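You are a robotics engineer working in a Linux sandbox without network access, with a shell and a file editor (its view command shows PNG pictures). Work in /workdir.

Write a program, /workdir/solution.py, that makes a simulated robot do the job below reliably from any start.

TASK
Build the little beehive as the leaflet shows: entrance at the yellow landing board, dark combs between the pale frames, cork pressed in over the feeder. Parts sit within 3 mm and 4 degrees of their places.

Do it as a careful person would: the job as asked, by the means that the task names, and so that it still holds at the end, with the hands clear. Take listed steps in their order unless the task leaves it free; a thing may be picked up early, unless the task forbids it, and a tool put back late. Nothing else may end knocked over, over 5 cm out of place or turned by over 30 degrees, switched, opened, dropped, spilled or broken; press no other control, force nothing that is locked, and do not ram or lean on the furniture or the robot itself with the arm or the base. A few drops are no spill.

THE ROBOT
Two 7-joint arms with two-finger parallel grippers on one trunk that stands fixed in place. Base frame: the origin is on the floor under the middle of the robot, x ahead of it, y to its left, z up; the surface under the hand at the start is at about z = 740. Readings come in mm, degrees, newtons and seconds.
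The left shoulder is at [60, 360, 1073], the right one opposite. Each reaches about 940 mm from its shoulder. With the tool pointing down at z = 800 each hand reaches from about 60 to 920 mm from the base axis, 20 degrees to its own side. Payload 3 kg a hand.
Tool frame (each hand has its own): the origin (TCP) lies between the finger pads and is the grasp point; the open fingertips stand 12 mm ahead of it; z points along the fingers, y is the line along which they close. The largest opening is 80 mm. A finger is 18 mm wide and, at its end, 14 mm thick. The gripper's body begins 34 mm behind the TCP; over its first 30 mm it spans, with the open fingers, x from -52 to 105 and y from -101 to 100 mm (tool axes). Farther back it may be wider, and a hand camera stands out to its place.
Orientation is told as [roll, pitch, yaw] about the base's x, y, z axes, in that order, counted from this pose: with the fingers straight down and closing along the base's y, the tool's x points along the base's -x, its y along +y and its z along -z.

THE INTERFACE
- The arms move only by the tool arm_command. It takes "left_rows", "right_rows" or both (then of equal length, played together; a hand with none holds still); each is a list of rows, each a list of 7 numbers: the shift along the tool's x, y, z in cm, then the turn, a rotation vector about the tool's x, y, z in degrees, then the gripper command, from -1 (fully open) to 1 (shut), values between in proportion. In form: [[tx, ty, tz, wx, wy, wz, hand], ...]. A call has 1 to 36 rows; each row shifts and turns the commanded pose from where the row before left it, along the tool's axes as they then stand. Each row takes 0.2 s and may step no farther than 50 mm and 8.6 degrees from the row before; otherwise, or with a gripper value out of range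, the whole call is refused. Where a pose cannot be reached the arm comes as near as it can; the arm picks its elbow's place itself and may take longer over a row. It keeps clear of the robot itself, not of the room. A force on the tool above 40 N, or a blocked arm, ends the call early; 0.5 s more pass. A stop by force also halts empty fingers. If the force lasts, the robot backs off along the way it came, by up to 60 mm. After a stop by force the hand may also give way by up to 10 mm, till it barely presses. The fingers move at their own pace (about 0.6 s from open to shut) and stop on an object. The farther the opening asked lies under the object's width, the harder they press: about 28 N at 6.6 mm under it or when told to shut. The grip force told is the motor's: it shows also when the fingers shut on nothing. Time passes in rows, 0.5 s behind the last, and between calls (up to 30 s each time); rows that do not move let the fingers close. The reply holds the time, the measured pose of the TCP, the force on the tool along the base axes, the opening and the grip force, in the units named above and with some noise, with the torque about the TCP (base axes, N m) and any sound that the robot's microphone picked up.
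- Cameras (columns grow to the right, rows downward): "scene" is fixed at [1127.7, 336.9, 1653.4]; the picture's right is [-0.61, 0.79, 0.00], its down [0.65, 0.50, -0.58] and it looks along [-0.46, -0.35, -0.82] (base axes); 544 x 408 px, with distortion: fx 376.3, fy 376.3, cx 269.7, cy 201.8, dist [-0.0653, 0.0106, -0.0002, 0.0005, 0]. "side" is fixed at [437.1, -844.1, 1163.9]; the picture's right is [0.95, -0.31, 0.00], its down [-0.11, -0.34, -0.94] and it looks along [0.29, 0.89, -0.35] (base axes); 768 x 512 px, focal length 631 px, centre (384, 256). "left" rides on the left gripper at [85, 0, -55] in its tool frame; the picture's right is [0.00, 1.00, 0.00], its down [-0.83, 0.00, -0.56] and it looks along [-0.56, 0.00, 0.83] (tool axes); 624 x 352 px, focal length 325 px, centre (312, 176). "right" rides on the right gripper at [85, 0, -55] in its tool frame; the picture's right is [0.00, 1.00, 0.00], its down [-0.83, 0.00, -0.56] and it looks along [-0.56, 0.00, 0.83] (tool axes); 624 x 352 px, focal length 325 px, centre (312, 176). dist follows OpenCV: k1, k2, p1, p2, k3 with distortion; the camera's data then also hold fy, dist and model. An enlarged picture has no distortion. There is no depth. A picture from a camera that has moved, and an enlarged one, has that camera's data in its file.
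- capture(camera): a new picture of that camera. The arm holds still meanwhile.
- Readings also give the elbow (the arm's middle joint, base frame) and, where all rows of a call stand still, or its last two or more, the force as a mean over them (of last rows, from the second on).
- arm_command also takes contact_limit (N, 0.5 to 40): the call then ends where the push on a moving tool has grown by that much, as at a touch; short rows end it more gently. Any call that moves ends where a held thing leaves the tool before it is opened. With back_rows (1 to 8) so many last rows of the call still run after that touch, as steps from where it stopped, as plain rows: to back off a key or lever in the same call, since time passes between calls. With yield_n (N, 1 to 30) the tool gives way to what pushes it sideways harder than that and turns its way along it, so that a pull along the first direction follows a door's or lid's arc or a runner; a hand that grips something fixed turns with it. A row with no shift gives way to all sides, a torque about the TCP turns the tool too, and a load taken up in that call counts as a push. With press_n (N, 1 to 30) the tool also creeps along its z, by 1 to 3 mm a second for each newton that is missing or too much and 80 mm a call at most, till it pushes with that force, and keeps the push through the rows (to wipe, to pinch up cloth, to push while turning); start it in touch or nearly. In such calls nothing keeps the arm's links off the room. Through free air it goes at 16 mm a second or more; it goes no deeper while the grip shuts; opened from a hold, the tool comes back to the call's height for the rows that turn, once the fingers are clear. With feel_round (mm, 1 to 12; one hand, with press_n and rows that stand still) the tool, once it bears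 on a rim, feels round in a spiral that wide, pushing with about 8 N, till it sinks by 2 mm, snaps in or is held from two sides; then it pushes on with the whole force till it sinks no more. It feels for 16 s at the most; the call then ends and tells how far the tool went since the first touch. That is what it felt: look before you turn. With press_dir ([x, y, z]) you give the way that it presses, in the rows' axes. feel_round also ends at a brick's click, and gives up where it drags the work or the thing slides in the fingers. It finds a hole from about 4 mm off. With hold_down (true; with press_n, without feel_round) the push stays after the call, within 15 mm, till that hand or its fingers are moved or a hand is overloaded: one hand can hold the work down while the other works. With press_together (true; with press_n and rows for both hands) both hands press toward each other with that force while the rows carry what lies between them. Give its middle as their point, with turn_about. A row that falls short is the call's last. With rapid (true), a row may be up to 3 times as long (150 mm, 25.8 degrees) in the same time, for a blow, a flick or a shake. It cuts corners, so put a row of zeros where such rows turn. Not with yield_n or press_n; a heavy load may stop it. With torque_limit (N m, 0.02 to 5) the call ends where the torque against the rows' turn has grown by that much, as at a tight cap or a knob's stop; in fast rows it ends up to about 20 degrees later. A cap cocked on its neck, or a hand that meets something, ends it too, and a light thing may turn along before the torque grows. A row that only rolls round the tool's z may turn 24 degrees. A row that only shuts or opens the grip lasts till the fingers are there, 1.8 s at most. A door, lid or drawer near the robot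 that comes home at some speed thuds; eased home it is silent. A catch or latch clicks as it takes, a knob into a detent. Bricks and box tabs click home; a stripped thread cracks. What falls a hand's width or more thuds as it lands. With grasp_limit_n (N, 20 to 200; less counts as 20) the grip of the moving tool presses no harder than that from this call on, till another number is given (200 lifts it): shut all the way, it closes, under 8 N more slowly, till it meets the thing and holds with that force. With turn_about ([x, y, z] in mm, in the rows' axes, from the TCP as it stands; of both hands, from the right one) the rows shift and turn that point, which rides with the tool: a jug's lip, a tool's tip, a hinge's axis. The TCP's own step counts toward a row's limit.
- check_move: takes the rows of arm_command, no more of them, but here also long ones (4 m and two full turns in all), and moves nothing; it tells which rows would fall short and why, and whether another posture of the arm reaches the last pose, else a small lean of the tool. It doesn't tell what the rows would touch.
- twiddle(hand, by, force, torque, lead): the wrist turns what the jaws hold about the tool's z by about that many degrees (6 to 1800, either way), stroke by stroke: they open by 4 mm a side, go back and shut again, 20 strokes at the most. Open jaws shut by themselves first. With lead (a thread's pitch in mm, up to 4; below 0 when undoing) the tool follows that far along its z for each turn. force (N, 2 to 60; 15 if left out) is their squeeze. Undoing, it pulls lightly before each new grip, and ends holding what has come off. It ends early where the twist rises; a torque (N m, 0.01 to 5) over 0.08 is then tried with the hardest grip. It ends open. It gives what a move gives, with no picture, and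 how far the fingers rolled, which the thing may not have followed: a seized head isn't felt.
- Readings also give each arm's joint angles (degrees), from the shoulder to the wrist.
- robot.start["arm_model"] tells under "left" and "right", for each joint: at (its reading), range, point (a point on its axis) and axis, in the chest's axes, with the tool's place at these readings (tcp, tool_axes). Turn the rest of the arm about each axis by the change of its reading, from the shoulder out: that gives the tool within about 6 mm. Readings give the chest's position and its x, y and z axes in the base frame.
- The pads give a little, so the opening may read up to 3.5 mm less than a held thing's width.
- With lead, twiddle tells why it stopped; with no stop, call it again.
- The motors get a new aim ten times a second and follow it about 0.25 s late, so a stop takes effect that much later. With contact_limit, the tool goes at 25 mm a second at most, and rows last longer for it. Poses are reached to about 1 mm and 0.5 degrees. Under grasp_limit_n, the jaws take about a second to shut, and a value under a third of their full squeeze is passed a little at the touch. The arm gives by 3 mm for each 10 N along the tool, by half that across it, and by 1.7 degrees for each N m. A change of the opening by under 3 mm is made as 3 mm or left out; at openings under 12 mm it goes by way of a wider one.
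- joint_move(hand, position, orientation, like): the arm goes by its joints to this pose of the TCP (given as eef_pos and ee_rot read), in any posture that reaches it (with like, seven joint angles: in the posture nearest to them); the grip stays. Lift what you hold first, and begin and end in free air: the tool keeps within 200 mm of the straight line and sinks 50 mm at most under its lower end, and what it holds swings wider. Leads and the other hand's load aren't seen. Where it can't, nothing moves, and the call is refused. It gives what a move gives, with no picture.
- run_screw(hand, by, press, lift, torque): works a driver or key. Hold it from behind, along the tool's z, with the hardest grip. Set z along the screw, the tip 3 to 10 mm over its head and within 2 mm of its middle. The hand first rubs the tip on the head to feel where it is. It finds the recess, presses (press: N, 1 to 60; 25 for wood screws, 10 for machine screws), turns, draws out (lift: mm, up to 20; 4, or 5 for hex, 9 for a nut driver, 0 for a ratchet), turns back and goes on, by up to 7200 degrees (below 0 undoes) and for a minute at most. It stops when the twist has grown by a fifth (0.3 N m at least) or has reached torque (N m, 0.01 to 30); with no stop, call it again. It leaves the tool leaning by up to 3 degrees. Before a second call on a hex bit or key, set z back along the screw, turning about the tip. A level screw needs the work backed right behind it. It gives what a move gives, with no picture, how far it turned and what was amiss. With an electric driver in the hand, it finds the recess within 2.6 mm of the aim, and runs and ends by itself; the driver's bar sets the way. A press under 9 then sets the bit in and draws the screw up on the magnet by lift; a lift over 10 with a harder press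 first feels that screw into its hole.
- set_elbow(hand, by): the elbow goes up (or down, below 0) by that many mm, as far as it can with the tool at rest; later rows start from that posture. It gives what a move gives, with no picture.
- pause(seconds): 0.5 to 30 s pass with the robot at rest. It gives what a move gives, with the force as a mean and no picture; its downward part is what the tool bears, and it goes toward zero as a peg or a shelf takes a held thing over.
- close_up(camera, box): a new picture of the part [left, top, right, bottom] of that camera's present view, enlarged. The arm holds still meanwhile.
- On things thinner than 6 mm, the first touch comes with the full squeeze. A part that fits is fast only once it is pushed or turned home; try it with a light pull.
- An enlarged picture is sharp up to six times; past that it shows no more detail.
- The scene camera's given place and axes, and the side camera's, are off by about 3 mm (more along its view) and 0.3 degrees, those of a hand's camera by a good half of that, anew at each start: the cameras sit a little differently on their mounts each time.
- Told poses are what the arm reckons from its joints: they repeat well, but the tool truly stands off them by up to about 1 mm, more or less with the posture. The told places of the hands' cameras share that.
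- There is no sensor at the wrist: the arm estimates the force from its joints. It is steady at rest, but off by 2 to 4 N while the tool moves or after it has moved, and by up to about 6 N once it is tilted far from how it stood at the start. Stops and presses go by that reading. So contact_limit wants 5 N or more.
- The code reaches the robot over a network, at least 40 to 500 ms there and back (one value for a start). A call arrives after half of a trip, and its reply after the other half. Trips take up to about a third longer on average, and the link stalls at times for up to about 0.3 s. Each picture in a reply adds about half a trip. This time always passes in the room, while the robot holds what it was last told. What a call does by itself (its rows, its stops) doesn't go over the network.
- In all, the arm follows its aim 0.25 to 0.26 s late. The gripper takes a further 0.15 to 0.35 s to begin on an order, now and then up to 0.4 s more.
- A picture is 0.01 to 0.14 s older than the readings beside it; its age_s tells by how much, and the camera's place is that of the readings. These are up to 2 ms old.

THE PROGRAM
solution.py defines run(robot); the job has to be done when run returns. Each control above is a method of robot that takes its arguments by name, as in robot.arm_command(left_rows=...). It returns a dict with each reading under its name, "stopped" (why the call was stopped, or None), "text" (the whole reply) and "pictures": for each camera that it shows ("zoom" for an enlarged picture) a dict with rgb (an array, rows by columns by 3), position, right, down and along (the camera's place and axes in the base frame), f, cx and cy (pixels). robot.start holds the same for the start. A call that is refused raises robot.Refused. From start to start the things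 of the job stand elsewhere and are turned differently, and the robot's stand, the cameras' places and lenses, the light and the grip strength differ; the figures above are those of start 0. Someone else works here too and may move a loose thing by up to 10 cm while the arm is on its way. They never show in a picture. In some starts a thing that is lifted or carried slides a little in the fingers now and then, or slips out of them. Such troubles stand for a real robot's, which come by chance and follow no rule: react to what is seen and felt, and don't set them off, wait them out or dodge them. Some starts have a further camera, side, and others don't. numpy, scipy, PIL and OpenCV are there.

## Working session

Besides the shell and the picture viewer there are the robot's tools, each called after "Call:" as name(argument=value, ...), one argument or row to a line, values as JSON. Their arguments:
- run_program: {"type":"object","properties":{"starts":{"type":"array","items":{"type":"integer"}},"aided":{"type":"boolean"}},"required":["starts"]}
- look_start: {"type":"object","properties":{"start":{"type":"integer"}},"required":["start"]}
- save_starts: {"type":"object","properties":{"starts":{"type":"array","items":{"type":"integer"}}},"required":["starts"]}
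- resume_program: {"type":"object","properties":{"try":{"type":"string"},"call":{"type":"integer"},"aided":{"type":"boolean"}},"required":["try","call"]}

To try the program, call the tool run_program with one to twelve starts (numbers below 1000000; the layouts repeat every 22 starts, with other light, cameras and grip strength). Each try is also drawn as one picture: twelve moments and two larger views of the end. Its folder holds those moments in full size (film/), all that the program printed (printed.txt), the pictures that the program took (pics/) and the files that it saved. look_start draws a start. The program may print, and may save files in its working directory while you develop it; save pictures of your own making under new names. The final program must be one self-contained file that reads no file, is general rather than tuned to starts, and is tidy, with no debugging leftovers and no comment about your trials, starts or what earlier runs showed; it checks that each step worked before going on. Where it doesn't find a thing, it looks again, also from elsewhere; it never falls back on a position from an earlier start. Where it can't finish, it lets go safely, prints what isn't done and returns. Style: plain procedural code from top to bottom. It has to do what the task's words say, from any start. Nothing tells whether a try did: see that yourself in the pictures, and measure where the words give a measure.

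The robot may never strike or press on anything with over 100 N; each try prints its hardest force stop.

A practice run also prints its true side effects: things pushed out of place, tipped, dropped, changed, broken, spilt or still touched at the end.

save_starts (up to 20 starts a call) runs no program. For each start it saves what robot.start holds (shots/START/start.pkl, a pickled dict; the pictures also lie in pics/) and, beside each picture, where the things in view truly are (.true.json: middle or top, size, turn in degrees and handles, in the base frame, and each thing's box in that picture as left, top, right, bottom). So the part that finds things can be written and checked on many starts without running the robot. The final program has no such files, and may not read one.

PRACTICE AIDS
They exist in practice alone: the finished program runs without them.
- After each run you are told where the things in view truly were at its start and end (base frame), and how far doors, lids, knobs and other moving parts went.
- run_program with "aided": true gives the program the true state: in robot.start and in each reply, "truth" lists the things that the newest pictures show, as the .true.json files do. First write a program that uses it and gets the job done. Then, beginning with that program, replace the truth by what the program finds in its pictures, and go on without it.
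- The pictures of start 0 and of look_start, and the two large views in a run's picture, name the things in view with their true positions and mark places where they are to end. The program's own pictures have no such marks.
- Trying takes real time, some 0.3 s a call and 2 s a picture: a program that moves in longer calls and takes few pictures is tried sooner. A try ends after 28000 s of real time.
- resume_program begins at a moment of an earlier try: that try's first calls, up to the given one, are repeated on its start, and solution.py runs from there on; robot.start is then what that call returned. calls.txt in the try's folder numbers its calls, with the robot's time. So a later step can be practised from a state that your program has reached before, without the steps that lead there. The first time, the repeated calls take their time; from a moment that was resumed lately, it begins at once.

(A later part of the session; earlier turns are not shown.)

Call:
run_program(
  starts=[122,123,124,125,126,127,128,129,130,131,132,133],
)

```text
start 122: the program ran to its end; ended at 976 s after 405 calls; force stops 0; side effects: none; picture: runs/084_start122/film.png
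truly, at the start (base frame, mm): hive floor middle [858.0, -7.0, 802.0], turned -92.0 degrees; long wall middle [754.0, 282.0, 802.0], turned 93.0 degrees; long wall middle [806.0, 286.0, 802.0], turned 93.0 degrees; entrance wall middle [653.0, 276.0, 802.0], turned -87.0 degrees; vent wall middle [705.0, 279.0, 802.0], turned -87.0 degrees; foundation frame middle [612.0, -356.0, 794.0], turned -5.0 degrees; comb frame middle [623.0, -206.0, 794.0], turned -5.0 degrees; comb frame middle [627.0, -156.0, 794.0], turned -5.0 degrees; foundation frame middle [616.0, -306.0, 794.0], turned -5.0 degrees; frame feeder middle [620.0, -256.0, 794.0], turned -5.0 degrees; inner cover middle [657.0, -6.0, 757.0], turned -90.0 degrees; hive roof middle [831.0, -289.0, 780.0], turned -84.0 degrees; cork middle [594.0, 198.0, 752.0], turned -85.0 degrees; slotted stand middle [731.0, 281.0, 754.0], turned -87.0 degrees; slotted stand middle [620.0, -256.0, 754.0], turned -5.0 degrees
truly, at the end (base frame, mm): hive floor middle [670.0, 27.0, 802.0], turned -100.0 degrees; long wall middle [605.0, 18.0, 812.0], turned -100.0 degrees; long wall middle [728.0, -3.0, 812.0], turned 80.0 degrees; entrance wall middle [683.0, 102.0, 812.0], turned -10.0 degrees; vent wall middle [650.0, -87.0, 812.0], turned -10.0 degrees; foundation frame middle [661.0, -23.0, 812.0], turned -10.0 degrees; comb frame middle [672.0, 39.0, 812.0], turned -10.0 degrees; comb frame middle [666.0, 8.0, 812.0], turned -10.0 degrees; foundation frame middle [678.0, 71.0, 812.0], turned -9.0 degrees; frame feeder middle [655.0, -55.0, 812.0], turned -10.0 degrees; inner cover middle [667.0, 8.0, 876.0], turned -99.0 degrees; hive roof middle [666.0, 8.0, 893.0], turned -100.0 degrees; cork middle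 [656.0, -55.0, 873.0], turned -112.0 degrees
Setback: the roof slipped out of the fingers
The hive is built.

start 123: the program ran to its end; ended at 1537 s after 542 calls; force stops 0; side effects: none; picture: runs/084_start123/film.png
truly, at the start (base frame, mm): hive floor middle [873.0, 29.0, 802.0], turned -110.0 degrees; long wall middle [773.0, 300.0, 802.0], turned 97.0 degrees; long wall middle [825.0, 306.0, 802.0], turned 97.0 degrees; entrance wall middle [673.0, 288.0, 802.0], turned -83.0 degrees; vent wall middle [725.0, 294.0, 802.0], turned -83.0 degrees; foundation frame middle [622.0, -398.0, 794.0], turned 2.0 degrees; comb frame middle [617.0, -249.0, 794.0], turned 2.0 degrees; comb frame middle [616.0, -199.0, 794.0], turned 2.0 degrees; foundation frame middle [621.0, -349.0, 794.0], turned 2.0 degrees; frame feeder middle [619.0, -299.0, 794.0], turned 2.0 degrees; inner cover middle [652.0, 47.0, 757.0], turned -93.0 degrees; hive roof middle [831.0, -307.0, 780.0], turned -102.0 degrees; cork middle [579.0, 205.0, 752.0], turned -102.0 degrees; slotted stand middle [619.0, -299.0, 754.0], turned 2.0 degrees; slotted stand middle [751.0, 297.0, 754.0], turned -83.0 degrees
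truly, at the end (base frame, mm): hive floor middle [672.0, 26.0, 802.0], turned -99.0 degrees; long wall middle [607.0, 18.0, 812.0], turned -99.0 degrees; long wall middle [731.0, -3.0, 812.0], turned 81.0 degrees; entrance wall middle [684.0, 101.0, 812.0], turned -9.0 degrees; vent wall middle [653.0, -88.0, 812.0], turned -9.0 degrees; foundation frame middle [680.0, 70.0, 812.0], turned -9.0 degrees; comb frame middle [669.0, 8.0, 812.0], turned -10.0 degrees; comb frame middle [674.0, 39.0, 812.0], turned -10.0 degrees; foundation frame middle [663.0, -24.0, 812.0], turned -9.0 degrees; frame feeder middle [659.0, -57.0, 812.0], turned -10.0 degrees; inner cover middle [668.0, 7.0, 876.0], turned -100.0 degrees; hive roof middle [668.0, 7.0, 893.0], turned -100.0 degrees; cork middle [658.0, -57.0, 873.0], turned 158.0 degrees
Setback: the feeder slipped out of the fingers
Setback: the pale frame 1 slipped out of the fingers
Setback: the left arm did not get where it was sent
Setback: the cork slipped out of the fingers
The hive is built.

start 124: the program ran to its end; ended at 849 s after 389 calls; force stops 0; side effects: none; picture: runs/084_start124/film.png
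truly, at the start (base frame, mm): hive floor middle [831.0, 35.0, 802.0], turned -86.0 degrees; long wall middle [786.0, 274.0, 802.0], turned 88.0 degrees; long wall middle [838.0, 272.0, 802.0], turned 88.0 degrees; entrance wall middle [686.0, 278.0, 802.0], turned -92.0 degrees; vent wall middle [738.0, 276.0, 802.0], turned -92.0 degrees; foundation frame middle [636.0, -357.0, 794.0], turned 5.0 degrees; comb frame middle [622.0, -208.0, 794.0], turned 5.0 degrees; comb frame middle [617.0, -158.0, 794.0], turned 5.0 degrees; foundation frame middle [631.0, -308.0, 794.0], turned 5.0 degrees; frame feeder middle [627.0, -258.0, 794.0], turned 5.0 degrees; inner cover middle [636.0, 31.0, 757.0], turned -88.0 degrees; hive roof middle [844.0, -245.0, 780.0], turned -89.0 degrees; cork middle [563.0, 195.0, 752.0], turned -90.0 degrees; slotted stand middle [627.0, -258.0, 754.0], turned 5.0 degrees; slotted stand middle [764.0, 275.0, 754.0], turned -92.0 degrees
truly, at the end (base frame, mm): hive floor middle [671.0, 48.0, 802.0], turned -100.0 degrees; long wall middle [606.0, 40.0, 812.0], turned -100.0 degrees; long wall middle [730.0, 19.0, 812.0], turned 80.0 degrees; entrance wall middle [685.0, 123.0, 812.0], turned -10.0 degrees; vent wall middle [651.0, -66.0, 812.0], turned -10.0 degrees; foundation frame middle [679.0, 92.0, 812.0], turned 171.0 degrees; comb frame middle [668.0, 30.0, 812.0], turned -10.0 degrees; comb frame middle [673.0, 61.0, 812.0], turned -10.0 degrees; foundation frame middle [662.0, -2.0, 812.0], turned -10.0 degrees; frame feeder middle [656.0, -34.0, 812.0], turned -10.0 degrees; inner cover middle [668.0, 29.0, 876.0], turned -100.0 degrees; hive roof middle [668.0, 29.0, 893.0], turned -100.0 degrees; cork middle [657.0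, -34.0, 873.0], turned -112.0 degrees
The hive is built.

start 125: the program ran to its end; ended at 1068 s after 427 calls; force stops 0; side effects: none; picture: runs/084_start125/film.png
truly, at the start (base frame, mm): hive floor middle [835.0, 33.0, 802.0], turned -97.0 degrees; long wall middle [810.0, 290.0, 802.0], turned 105.0 degrees; long wall middle [860.0, 303.0, 802.0], turned 105.0 degrees; entrance wall middle [713.0, 263.0, 802.0], turned -75.0 degrees; vent wall middle [763.0, 277.0, 802.0], turned -75.0 degrees; foundation frame middle [639.0, -435.0, 794.0], turned -2.0 degrees; comb frame middle [645.0, -285.0, 794.0], turned -2.0 degrees; comb frame middle [647.0, -235.0, 794.0], turned -2.0 degrees; foundation frame middle [641.0, -385.0, 794.0], turned -2.0 degrees; frame feeder middle [643.0, -335.0, 794.0], turned -2.0 degrees; inner cover middle [642.0, 48.0, 757.0], turned -87.0 degrees; hive roof middle [859.0, -260.0, 780.0], turned -87.0 degrees; cork middle [614.0, 207.0, 752.0], turned -93.0 degrees; slotted stand middle [643.0, -335.0, 754.0], turned -2.0 degrees; slotted stand middle [788.0, 284.0, 754.0], turned -75.0 degrees
truly, at the end (base frame, mm): hive floor middle [669.0, 28.0, 802.0], turned -100.0 degrees; long wall middle [604.0, 20.0, 812.0], turned -100.0 degrees; long wall middle [727.0, -1.0, 812.0], turned 80.0 degrees; entrance wall middle [682.0, 104.0, 812.0], turned -10.0 degrees; vent wall middle [650.0, -85.0, 812.0], turned -10.0 degrees; foundation frame middle [676.0, 73.0, 812.0], turned -10.0 degrees; comb frame middle [666.0, 10.0, 812.0], turned -10.0 degrees; comb frame middle [672.0, 41.0, 812.0], turned -10.0 degrees; foundation frame middle [660.0, -22.0, 812.0], turned -9.0 degrees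; frame feeder middle [655.0, -53.0, 812.0], turned -10.0 degrees; inner cover middle [667.0, 10.0, 876.0], turned -100.0 degrees; hive roof middle [666.0, 9.0, 893.0], turned 80.0 degrees; cork middle [657.0, -53.0, 873.0], turned -104.0 degrees
Setback: the roof slipped out of the fingers
Setback: the roof slipped out of the fingers
The hive is built.

start 126: the program ran to its end; ended at 921 s after 384 calls; force stops 0; side effects: none; picture: runs/084_start126/film.png
truly, at the start (base frame, mm): hive floor middle [859.0, -12.0, 802.0], turned -80.0 degrees; long wall middle [773.0, 308.0, 802.0], turned 94.0 degrees; long wall middle [825.0, 311.0, 802.0], turned 94.0 degrees; entrance wall middle [673.0, 301.0, 802.0], turned -86.0 degrees; vent wall middle [725.0, 305.0, 802.0], turned -86.0 degrees; foundation frame middle [630.0, -403.0, 794.0], turned -5.0 degrees; comb frame middle [643.0, -254.0, 794.0], turned -5.0 degrees; comb frame middle [648.0, -204.0, 794.0], turned -5.0 degrees; foundation frame middle [634.0, -354.0, 794.0], turned -5.0 degrees; frame feeder middle [639.0, -304.0, 794.0], turned -5.0 degrees; inner cover middle [652.0, -11.0, 757.0], turned -87.0 degrees; hive roof middle [820.0, -290.0, 780.0], turned -90.0 degrees; cork middle [575.0, 202.0, 752.0], turned -68.0 degrees; slotted stand middle [639.0, -304.0, 754.0], turned -5.0 degrees; slotted stand middle [751.0, 306.0, 754.0], turned -86.0 degrees
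truly, at the end (base frame, mm): hive floor middle [670.0, 25.0, 802.0], turned -100.0 degrees; long wall middle [605.0, 17.0, 812.0], turned -100.0 degrees; long wall middle [729.0, -4.0, 812.0], turned 80.0 degrees; entrance wall middle [684.0, 101.0, 812.0], turned -10.0 degrees; vent wall middle [651.0, -88.0, 812.0], turned -10.0 degrees; foundation frame middle [678.0, 70.0, 812.0], turned -10.0 degrees; comb frame middle [667.0, 6.0, 812.0], turned -10.0 degrees; comb frame middle [673.0, 38.0, 812.0], turned -10.0 degrees; foundation frame middle [662.0, -25.0, 812.0], turned -10.0 degrees; frame feeder middle [657.0, -56.0, 812.0], turned -10.0 degrees; inner cover middle [667.0, 7.0, 876.0], turned -100.0 degrees; hive roof middle [666.0, 7.0, 893.0], turned -100.0 degrees; cork middle [657.0, -57.0, 873.0], turned -99.0 degrees
The hive is built.

start 127: the program ran to its end; ended at 983 s after 391 calls; force stops 0; side effects: none; picture: runs/084_start127/film.png
truly, at the start (base frame, mm): hive floor middle [875.0, 1.0, 802.0], turned -78.0 degrees; long wall middle [773.0, 293.0, 802.0], turned 78.0 degrees; long wall middle [824.0, 282.0, 802.0], turned 78.0 degrees; entrance wall middle [675.0, 315.0, 802.0], turned -102.0 degrees; vent wall middle [726.0, 304.0, 802.0], turned -102.0 degrees; foundation frame middle [628.0, -394.0, 794.0], turned -1.0 degrees; comb frame middle [632.0, -244.0, 794.0], turned -1.0 degrees; comb frame middle [633.0, -194.0, 794.0], turned -1.0 degrees; foundation frame middle [629.0, -344.0, 794.0], turned -1.0 degrees; frame feeder middle [630.0, -294.0, 794.0], turned -1.0 degrees; inner cover middle [646.0, -12.0, 757.0], turned -79.0 degrees; hive roof middle [823.0, -331.0, 780.0],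 turned -90.0 degrees; cork middle [656.0, 182.0, 752.0], turned -98.0 degrees; slotted stand middle [630.0, -294.0, 754.0], turned -1.0 degrees; slotted stand middle [751.0, 298.0, 754.0], turned -102.0 degrees
truly, at the end (base frame, mm): hive floor middle [663.0, 0.0, 802.0], turned -100.0 degrees; long wall middle [598.0, -7.0, 812.0], turned -100.0 degrees; long wall middle [721.0, -29.0, 812.0], turned 80.0 degrees; entrance wall middle [676.0, 76.0, 812.0], turned -10.0 degrees; vent wall middle [643.0, -114.0, 812.0], turned -10.0 degrees; foundation frame middle [670.0, 44.0, 812.0], turned -10.0 degrees; comb frame middle [660.0, -18.0, 812.0], turned -10.0 degrees; comb frame middle [666.0, 13.0, 812.0], turned -10.0 degrees; foundation frame middle [653.0, -50.0, 812.0], turned -10.0 degrees; frame feeder middle [648.0, -81.0, 812.0], turned -10.0 degrees; inner cover middle [660.0, -18.0, 876.0], turned -100.0 degrees; hive roof middle [659.0, -19.0, 893.0], turned -100.0 degrees; cork middle [649.0, -81.0, 873.0], turned -109.0 degrees
The hive is built.

start 128: the program ran to its end; ended at 931 s after 387 calls; force stops 0; side effects: none; picture: runs/084_start128/film.png
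truly, at the start (base frame, mm): hive floor middle [857.0, 0.0, 802.0], turned -89.0 degrees; long wall middle [767.0, 312.0, 802.0], turned 88.0 degrees; long wall middle [819.0, 310.0, 802.0], turned 88.0 degrees; entrance wall middle [667.0, 315.0, 802.0], turned -92.0 degrees; vent wall middle [719.0, 313.0, 802.0], turned -92.0 degrees; foundation frame middle [639.0, -375.0, 794.0], turned 2.0 degrees; comb frame middle [634.0, -225.0, 794.0], turned 2.0 degrees; comb frame middle [632.0, -175.0, 794.0], turned 2.0 degrees; foundation frame middle [637.0, -325.0, 794.0], turned 2.0 degrees; frame feeder middle [635.0, -275.0, 794.0], turned 2.0 degrees; inner cover middle [664.0, 2.0, 757.0], turned -78.0 degrees; hive roof middle [812.0, -306.0, 780.0], turned -90.0 degrees; cork middle [593.0, 236.0, 752.0], turned -62.0 degrees; slotted stand middle [635.0, -275.0, 754.0], turned 2.0 degrees; slotted stand middle [745.0, 312.0, 754.0], turned -92.0 degrees
truly, at the end (base frame, mm): hive floor middle [667.0, 32.0, 802.0], turned -100.0 degrees; long wall middle [602.0, 25.0, 812.0], turned -100.0 degrees; long wall middle [725.0, 3.0, 812.0], turned 80.0 degrees; entrance wall middle [680.0, 107.0, 812.0], turned -10.0 degrees; vent wall middle [646.0, -81.0, 812.0], turned -10.0 degrees; foundation frame middle [675.0, 76.0, 812.0], turned 170.0 degrees; comb frame middle [669.0, 45.0, 812.0], turned -10.0 degrees; comb frame middle [663.0, 14.0, 812.0], turned -11.0 degrees; foundation frame middle [658.0, -18.0, 812.0], turned -10.0 degrees; frame feeder middle [652.0, -50.0, 812.0], turned -10.0 degrees; inner cover middle [664.0, 14.0, 876.0], turned -101.0 degrees; hive roof middle [663.0, 15.0, 893.0], turned -100.0 degrees; cork middle [652.0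, -49.0, 873.0], turned -78.0 degrees
The hive is built.

start 129: the program ran to its end; ended at 832 s after 377 calls; force stops 0; side effects: none; picture: runs/084_start129/film.png
truly, at the start (base frame, mm): hive floor middle [868.0, 5.0, 802.0], turned -74.0 degrees; long wall middle [715.0, 311.0, 802.0], turned 76.0 degrees; long wall middle [765.0, 298.0, 802.0], turned 76.0 degrees; entrance wall middle [617.0, 335.0, 802.0], turned -104.0 degrees; vent wall middle [668.0, 323.0, 802.0], turned -104.0 degrees; foundation frame middle [616.0, -410.0, 794.0], turned -3.0 degrees; comb frame middle [625.0, -260.0, 794.0], turned -3.0 degrees; comb frame middle [628.0, -210.0, 794.0], turned -3.0 degrees; foundation frame middle [619.0, -360.0, 794.0], turned -3.0 degrees; frame feeder middle [622.0, -310.0, 794.0], turned -3.0 degrees; inner cover middle [646.0, -2.0, 757.0], turned -83.0 degrees; hive roof middle [828.0, -317.0, 780.0], turned -93.0 degrees; cork middle [601.0, 195.0, 752.0], turned -118.0 degrees; slotted stand middle [622.0, -310.0, 754.0], turned -3.0 degrees; slotted stand middle [693.0, 316.0, 754.0], turned -104.0 degrees
truly, at the end (base frame, mm): hive floor middle [663.0, 29.0, 802.0], turned -99.0 degrees; long wall middle [599.0, 21.0, 812.0], turned -99.0 degrees; long wall middle [722.0, 0.0, 812.0], turned 81.0 degrees; entrance wall middle [676.0, 105.0, 812.0], turned -9.0 degrees; vent wall middle [644.0, -85.0, 812.0], turned -9.0 degrees; foundation frame middle [671.0, 73.0, 812.0], turned -9.0 degrees; comb frame middle [661.0, 10.0, 812.0], turned -9.0 degrees; comb frame middle [666.0, 42.0, 812.0], turned -9.0 degrees; foundation frame middle [655.0, -20.0, 812.0], turned -10.0 degrees; frame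 feeder middle [651.0, -52.0, 812.0], turned -9.0 degrees; inner cover middle [659.0, 11.0, 876.0], turned -100.0 degrees; hive roof middle [660.0, 11.0, 893.0], turned -99.0 degrees; cork middle [649.0, -53.0, 873.0], turned -130.0 degrees
The hive is built.

start 130: the program ran to its end; ended at 966 s after 423 calls; force stops 0; side effects: none; picture: runs/084_start130/film.png
truly, at the start (base frame, mm): hive floor middle [863.0, -11.0, 802.0], turned -91.0 degrees; long wall middle [811.0, 290.0, 802.0], turned 95.0 degrees; long wall middle [863.0, 295.0, 802.0], turned 95.0 degrees; entrance wall middle [711.0, 282.0, 802.0], turned -85.0 degrees; vent wall middle [763.0, 286.0, 802.0], turned -85.0 degrees; foundation frame middle [626.0, -378.0, 794.0], turned 0.0 degrees; comb frame middle [627.0, -228.0, 794.0], turned 0.0 degrees; comb frame middle [627.0, -178.0, 794.0], turned 0.0 degrees; foundation frame middle [626.0, -328.0, 794.0], turned 0.0 degrees; frame feeder middle [626.0, -278.0, 794.0], turned 0.0 degrees; inner cover middle [654.0, 12.0, 757.0], turned -82.0 degrees; hive roof middle [807.0, -283.0, 780.0], turned -91.0 degrees; cork middle [627.0, 175.0, 752.0], turned -109.0 degrees; slotted stand middle [626.0, -278.0, 754.0], turned 0.0 degrees; slotted stand middle [789.0, 288.0, 754.0], turned -85.0 degrees
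truly, at the end (base frame, mm): hive floor middle [689.0, 19.0, 802.0], turned -100.0 degrees; long wall middle [624.0, 10.0, 812.0], turned -100.0 degrees; long wall middle [748.0, -11.0, 812.0], turned 80.0 degrees; entrance wall middle [702.0, 94.0, 812.0], turned -10.0 degrees; vent wall middle [670.0, -95.0, 812.0], turned -10.0 degrees; foundation frame middle [697.0, 63.0, 812.0], turned -10.0 degrees; comb frame middle [686.0, -1.0, 812.0], turned -10.0 degrees; comb frame middle [691.0, 32.0, 812.0], turned -10.0 degrees; foundation frame middle [680.0, -32.0, 812.0], turned -9.0 degrees; frame feeder middle [675.0, -63.0, 812.0], turned -9.0 degrees; inner cover middle [686.0, 0.0, 876.0], turned -99.0 degrees; hive roof middle [685.0, 0.0, 893.0], turned -100.0 degrees; cork middle [675.0, -63.0, 873.0], turned -114.0 degrees
Setback: the cover slipped out of the fingers
Setback: the cover slipped out of the fingers
The hive is built.

start 131: the program ran to its end; ended at 1299 s after 509 calls; force stops 1, the hardest at 40 N; side effects: none; picture: runs/084_start131/film.png
truly, at the start (base frame, mm): hive floor middle [881.0, 12.0, 802.0], turned -97.0 degrees; long wall middle [804.0, 336.0, 802.0], turned 90.0 degrees; long wall middle [856.0, 336.0, 802.0], turned 90.0 degrees; entrance wall middle [703.0, 336.0, 802.0], turned -90.0 degrees; vent wall middle [755.0, 336.0, 802.0], turned -90.0 degrees; foundation frame middle [622.0, -364.0, 794.0], turned 1.0 degrees; comb frame middle [619.0, -214.0, 794.0], turned 1.0 degrees; comb frame middle [618.0, -164.0, 794.0], turned 1.0 degrees; foundation frame middle [621.0, -314.0, 794.0], turned 1.0 degrees; frame feeder middle [620.0, -264.0, 794.0], turned 1.0 degrees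; inner cover middle [693.0, -6.0, 757.0], turned -88.0 degrees; hive roof middle [860.0, -308.0, 780.0], turned -87.0 degrees; cork middle [572.0, 147.0, 752.0], turned -96.0 degrees; slotted stand middle [620.0, -264.0, 754.0], turned 1.0 degrees
truly, at the end (base frame, mm): hive floor middle [694.0, 27.0, 802.0], turned -99.0 degrees; long wall middle [630.0, 19.0, 812.0], turned -99.0 degrees; long wall middle [753.0, -2.0, 812.0], turned 81.0 degrees; entrance wall middle [707.0, 103.0, 812.0], turned -9.0 degrees; vent wall middle [675.0, -87.0, 812.0], turned -9.0 degrees; foundation frame middle [703.0, 72.0, 812.0], turned 170.0 degrees; comb frame middle [697.0, 40.0, 812.0], turned -9.0 degrees; comb frame middle [691.0, 9.0, 812.0], turned -10.0 degrees; foundation frame middle [686.0, -23.0, 812.0], turned -10.0 degrees; frame feeder middle [680.0, -55.0, 812.0], turned -10.0 degrees; inner cover middle [691.0, 9.0, 876.0], turned -100.0 degrees; hive roof middle [691.0, 8.0, 893.0], turned -100.0 degrees; cork middle [681.0, -54.0, 873.0], turned -107.0 degrees
Setback: the long wall 2 slipped out of the fingers
Setback: the pale frame 2 slipped out of the fingers
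Setback: the fingers missed the pale frame 2
Setback: the fingers missed the pale frame 2
The hive is built.

start 132: the program ran to its end; ended at 884 s after 388 calls; force stops 0; side effects: none; picture: runs/084_start132/film.png
truly, at the start (base frame, mm): hive floor middle [846.0, 10.0, 802.0], turned -96.0 degrees; long wall middle [729.0, 327.0, 802.0], turned 115.0 degrees; long wall middle [777.0, 349.0, 802.0], turned 115.0 degrees; entrance wall middle [638.0, 285.0, 802.0], turned -65.0 degrees; vent wall middle [685.0, 307.0, 802.0], turned -65.0 degrees; foundation frame middle [616.0, -391.0, 794.0], turned -5.0 degrees; comb frame middle [628.0, -241.0, 794.0], turned -5.0 degrees; comb frame middle [632.0, -191.0, 794.0], turned -5.0 degrees; foundation frame middle [620.0, -341.0, 794.0], turned -5.0 degrees; frame feeder middle [624.0, -291.0, 794.0], turned -5.0 degrees; inner cover middle [644.0, 11.0, 757.0], turned -82.0 degrees; hive roof middle [828.0, -302.0, 780.0], turned -90.0 degrees; cork middle [705.0, 164.0, 752.0], turned -85.0 degrees; slotted stand middle [624.0, -291.0, 754.0], turned -5.0 degrees; slotted stand middle [709.0, 318.0, 754.0], turned -65.0 degrees
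truly, at the end (base frame, mm): hive floor middle [669.0, -9.0, 802.0], turned -100.0 degrees; long wall middle [604.0, -17.0, 812.0], turned -100.0 degrees; long wall middle [728.0, -38.0, 812.0], turned 80.0 degrees; entrance wall middle [682.0, 67.0, 812.0], turned -10.0 degrees; vent wall middle [650.0, -123.0, 812.0], turned -10.0 degrees; foundation frame middle [677.0, 36.0, 812.0], turned -10.0 degrees; comb frame middle [666.0, -27.0, 812.0], turned -10.0 degrees; comb frame middle [671.0, 4.0, 812.0], turned -10.0 degrees; foundation frame middle [661.0, -58.0, 812.0], turned -9.0 degrees; frame feeder middle [655.0, -91.0, 812.0], turned -10.0 degrees; inner cover middle [667.0, -27.0, 876.0], turned -99.0 degrees; hive roof middle [665.0, -28.0, 893.0], turned -99.0 degrees; cork middle [656.0, -90.0, 873.0], turned -95.0 degrees
The hive is built.

start 133: the program ran to its end; ended at 1923 s after 615 calls; force stops 1, the hardest at 40 N; side effects: none; picture: runs/084_start133/film.png
truly, at the start (base frame, mm): hive floor middle [854.0, 30.0, 802.0], turned -106.0 degrees; long wall middle [796.0, 333.0, 802.0], turned 114.0 degrees; long wall middle [844.0, 353.0, 802.0], turned 114.0 degrees; entrance wall middle [704.0, 292.0, 802.0], turned -66.0 degrees; vent wall middle [752.0, 313.0, 802.0], turned -66.0 degrees; foundation frame middle [628.0, -435.0, 794.0], turned -4.0 degrees; comb frame middle [639.0, -285.0, 794.0], turned -4.0 degrees; comb frame middle [642.0, -236.0, 794.0], turned -4.0 degrees; foundation frame middle [632.0, -385.0, 794.0], turned -4.0 degrees; frame feeder middle [635.0, -335.0, 794.0], turned -4.0 degrees; inner cover middle [635.0, -11.0, 757.0], turned -94.0 degrees; hive roof middle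 [856.0, -269.0, 780.0], turned -93.0 degrees; cork middle [627.0, 196.0, 752.0], turned -92.0 degrees; slotted stand middle [776.0, 324.0, 754.0], turned -66.0 degrees; slotted stand middle [635.0, -335.0, 754.0], turned -4.0 degrees
truly, at the end (base frame, mm): hive floor middle [671.0, 20.0, 802.0], turned -100.0 degrees; long wall middle [606.0, 12.0, 812.0], turned -100.0 degrees; long wall middle [729.0, -10.0, 812.0], turned 80.0 degrees; entrance wall middle [685.0, 95.0, 812.0], turned -10.0 degrees; vent wall middle [651.0, -94.0, 812.0], turned -10.0 degrees; foundation frame middle [663.0, -31.0, 812.0], turned -10.0 degrees; comb frame middle [668.0, 1.0, 812.0], turned -10.0 degrees; comb frame middle [673.0, 33.0, 812.0], turned -10.0 degrees; foundation frame middle [679.0, 65.0, 812.0], turned -10.0 degrees; frame feeder middle [657.0, -62.0, 812.0], turned -10.0 degrees; inner cover middle [668.0, 1.0, 876.0], turned -100.0 degrees; hive roof middle [668.0, 2.0, 893.0], turned -100.0 degrees; cork middle [656.0, -62.0, 873.0], turned -104.0 degrees
Setback: the long wall 2 slipped out of the fingers
The hive is built.
```

```bash
cd /workdir; md5sum solution.py final_084.py; cat chk.py; head -2 ends073.txt; ls runs/084_start133
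```

```text
e88445f37a1f7a8cf864f2e07ae20e3b  solution.py
e88445f37a1f7a8cf864f2e07ae20e3b  final_084.py
import sys, numpy as np
names = "long long entrance vent pale comb comb pale feeder cover roof cork".split()
seats = {"long": [(0, 62.5, 812), (0, -62.5, 812)], "entrance": [(-96, 0, 812)], "vent": [(96, 0, 812)], "pale": [(32, 0, 812), (-64, 0, 812)],
         "comb": [(0, 0, 812), (-32, 0, 812)], "feeder": [(64, 0, 812)], "cover": [(0, 0, 876)], "roof": [(0, 0, 893)], "cork": [(64, 0, 873)]}
for line in open(sys.argv[1]):
    head, rest = line.split("|")
    s, fx, fy, fa = map(float, head.split())
    c, n = np.cos(np.radians(fa)), np.sin(np.radians(fa))
    o = np.array([fx + 19 * c, fy + 19 * n])
    worst, turn, used = (0, ""), 0, set()
    for name, p in zip(names, rest.split(";")):
        x, y, z, a = map(float, p.split())
        d = np.array([x, y]) - o
        l = np.array([c * d[0] + n * d[1], -n * d[0] + c * d[1], z])
        k = min(seats[name], key=lambda q: np.linalg.norm(l - q))
        used.add((name, k))
        worst = max(worst, (round(np.linalg.norm(l - k), 1), name))
        if name != "cork":
            turn = max(turn, abs((a - fa + 45) % 90 - 45))
    print(int(s), "worst offset", worst, "worst turn", turn, "distinct seats", len(used))
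110 673 -12 -100 | 608 -20 812 -100; 732 -41 812 80; 687 63 812 -10; 654 -126 812 -10; 680 32 812 -10; 670 -31 812 -9; 676 0 812 -10; 665 -63 812 -10; 659 -93 812 -10; 670 -30 876 -100; 670 -31 893 -100; 659 -94 873 -81
112 666 9 -100 | 601 1 812 -100; 724 -21 812 80; 680 84 812 -10; 645 -104 812 -10; 673 53 812 -10; 668 22 812 -10; 662 -10 812 -10; 656 -41 812 -10; 652 -74 812 -10; 662 -9 876 -100; 663 -10 893 -101; 650 -72 873 -82
calls.txt
film
film.png
pics
printed.txt
solution.py
```

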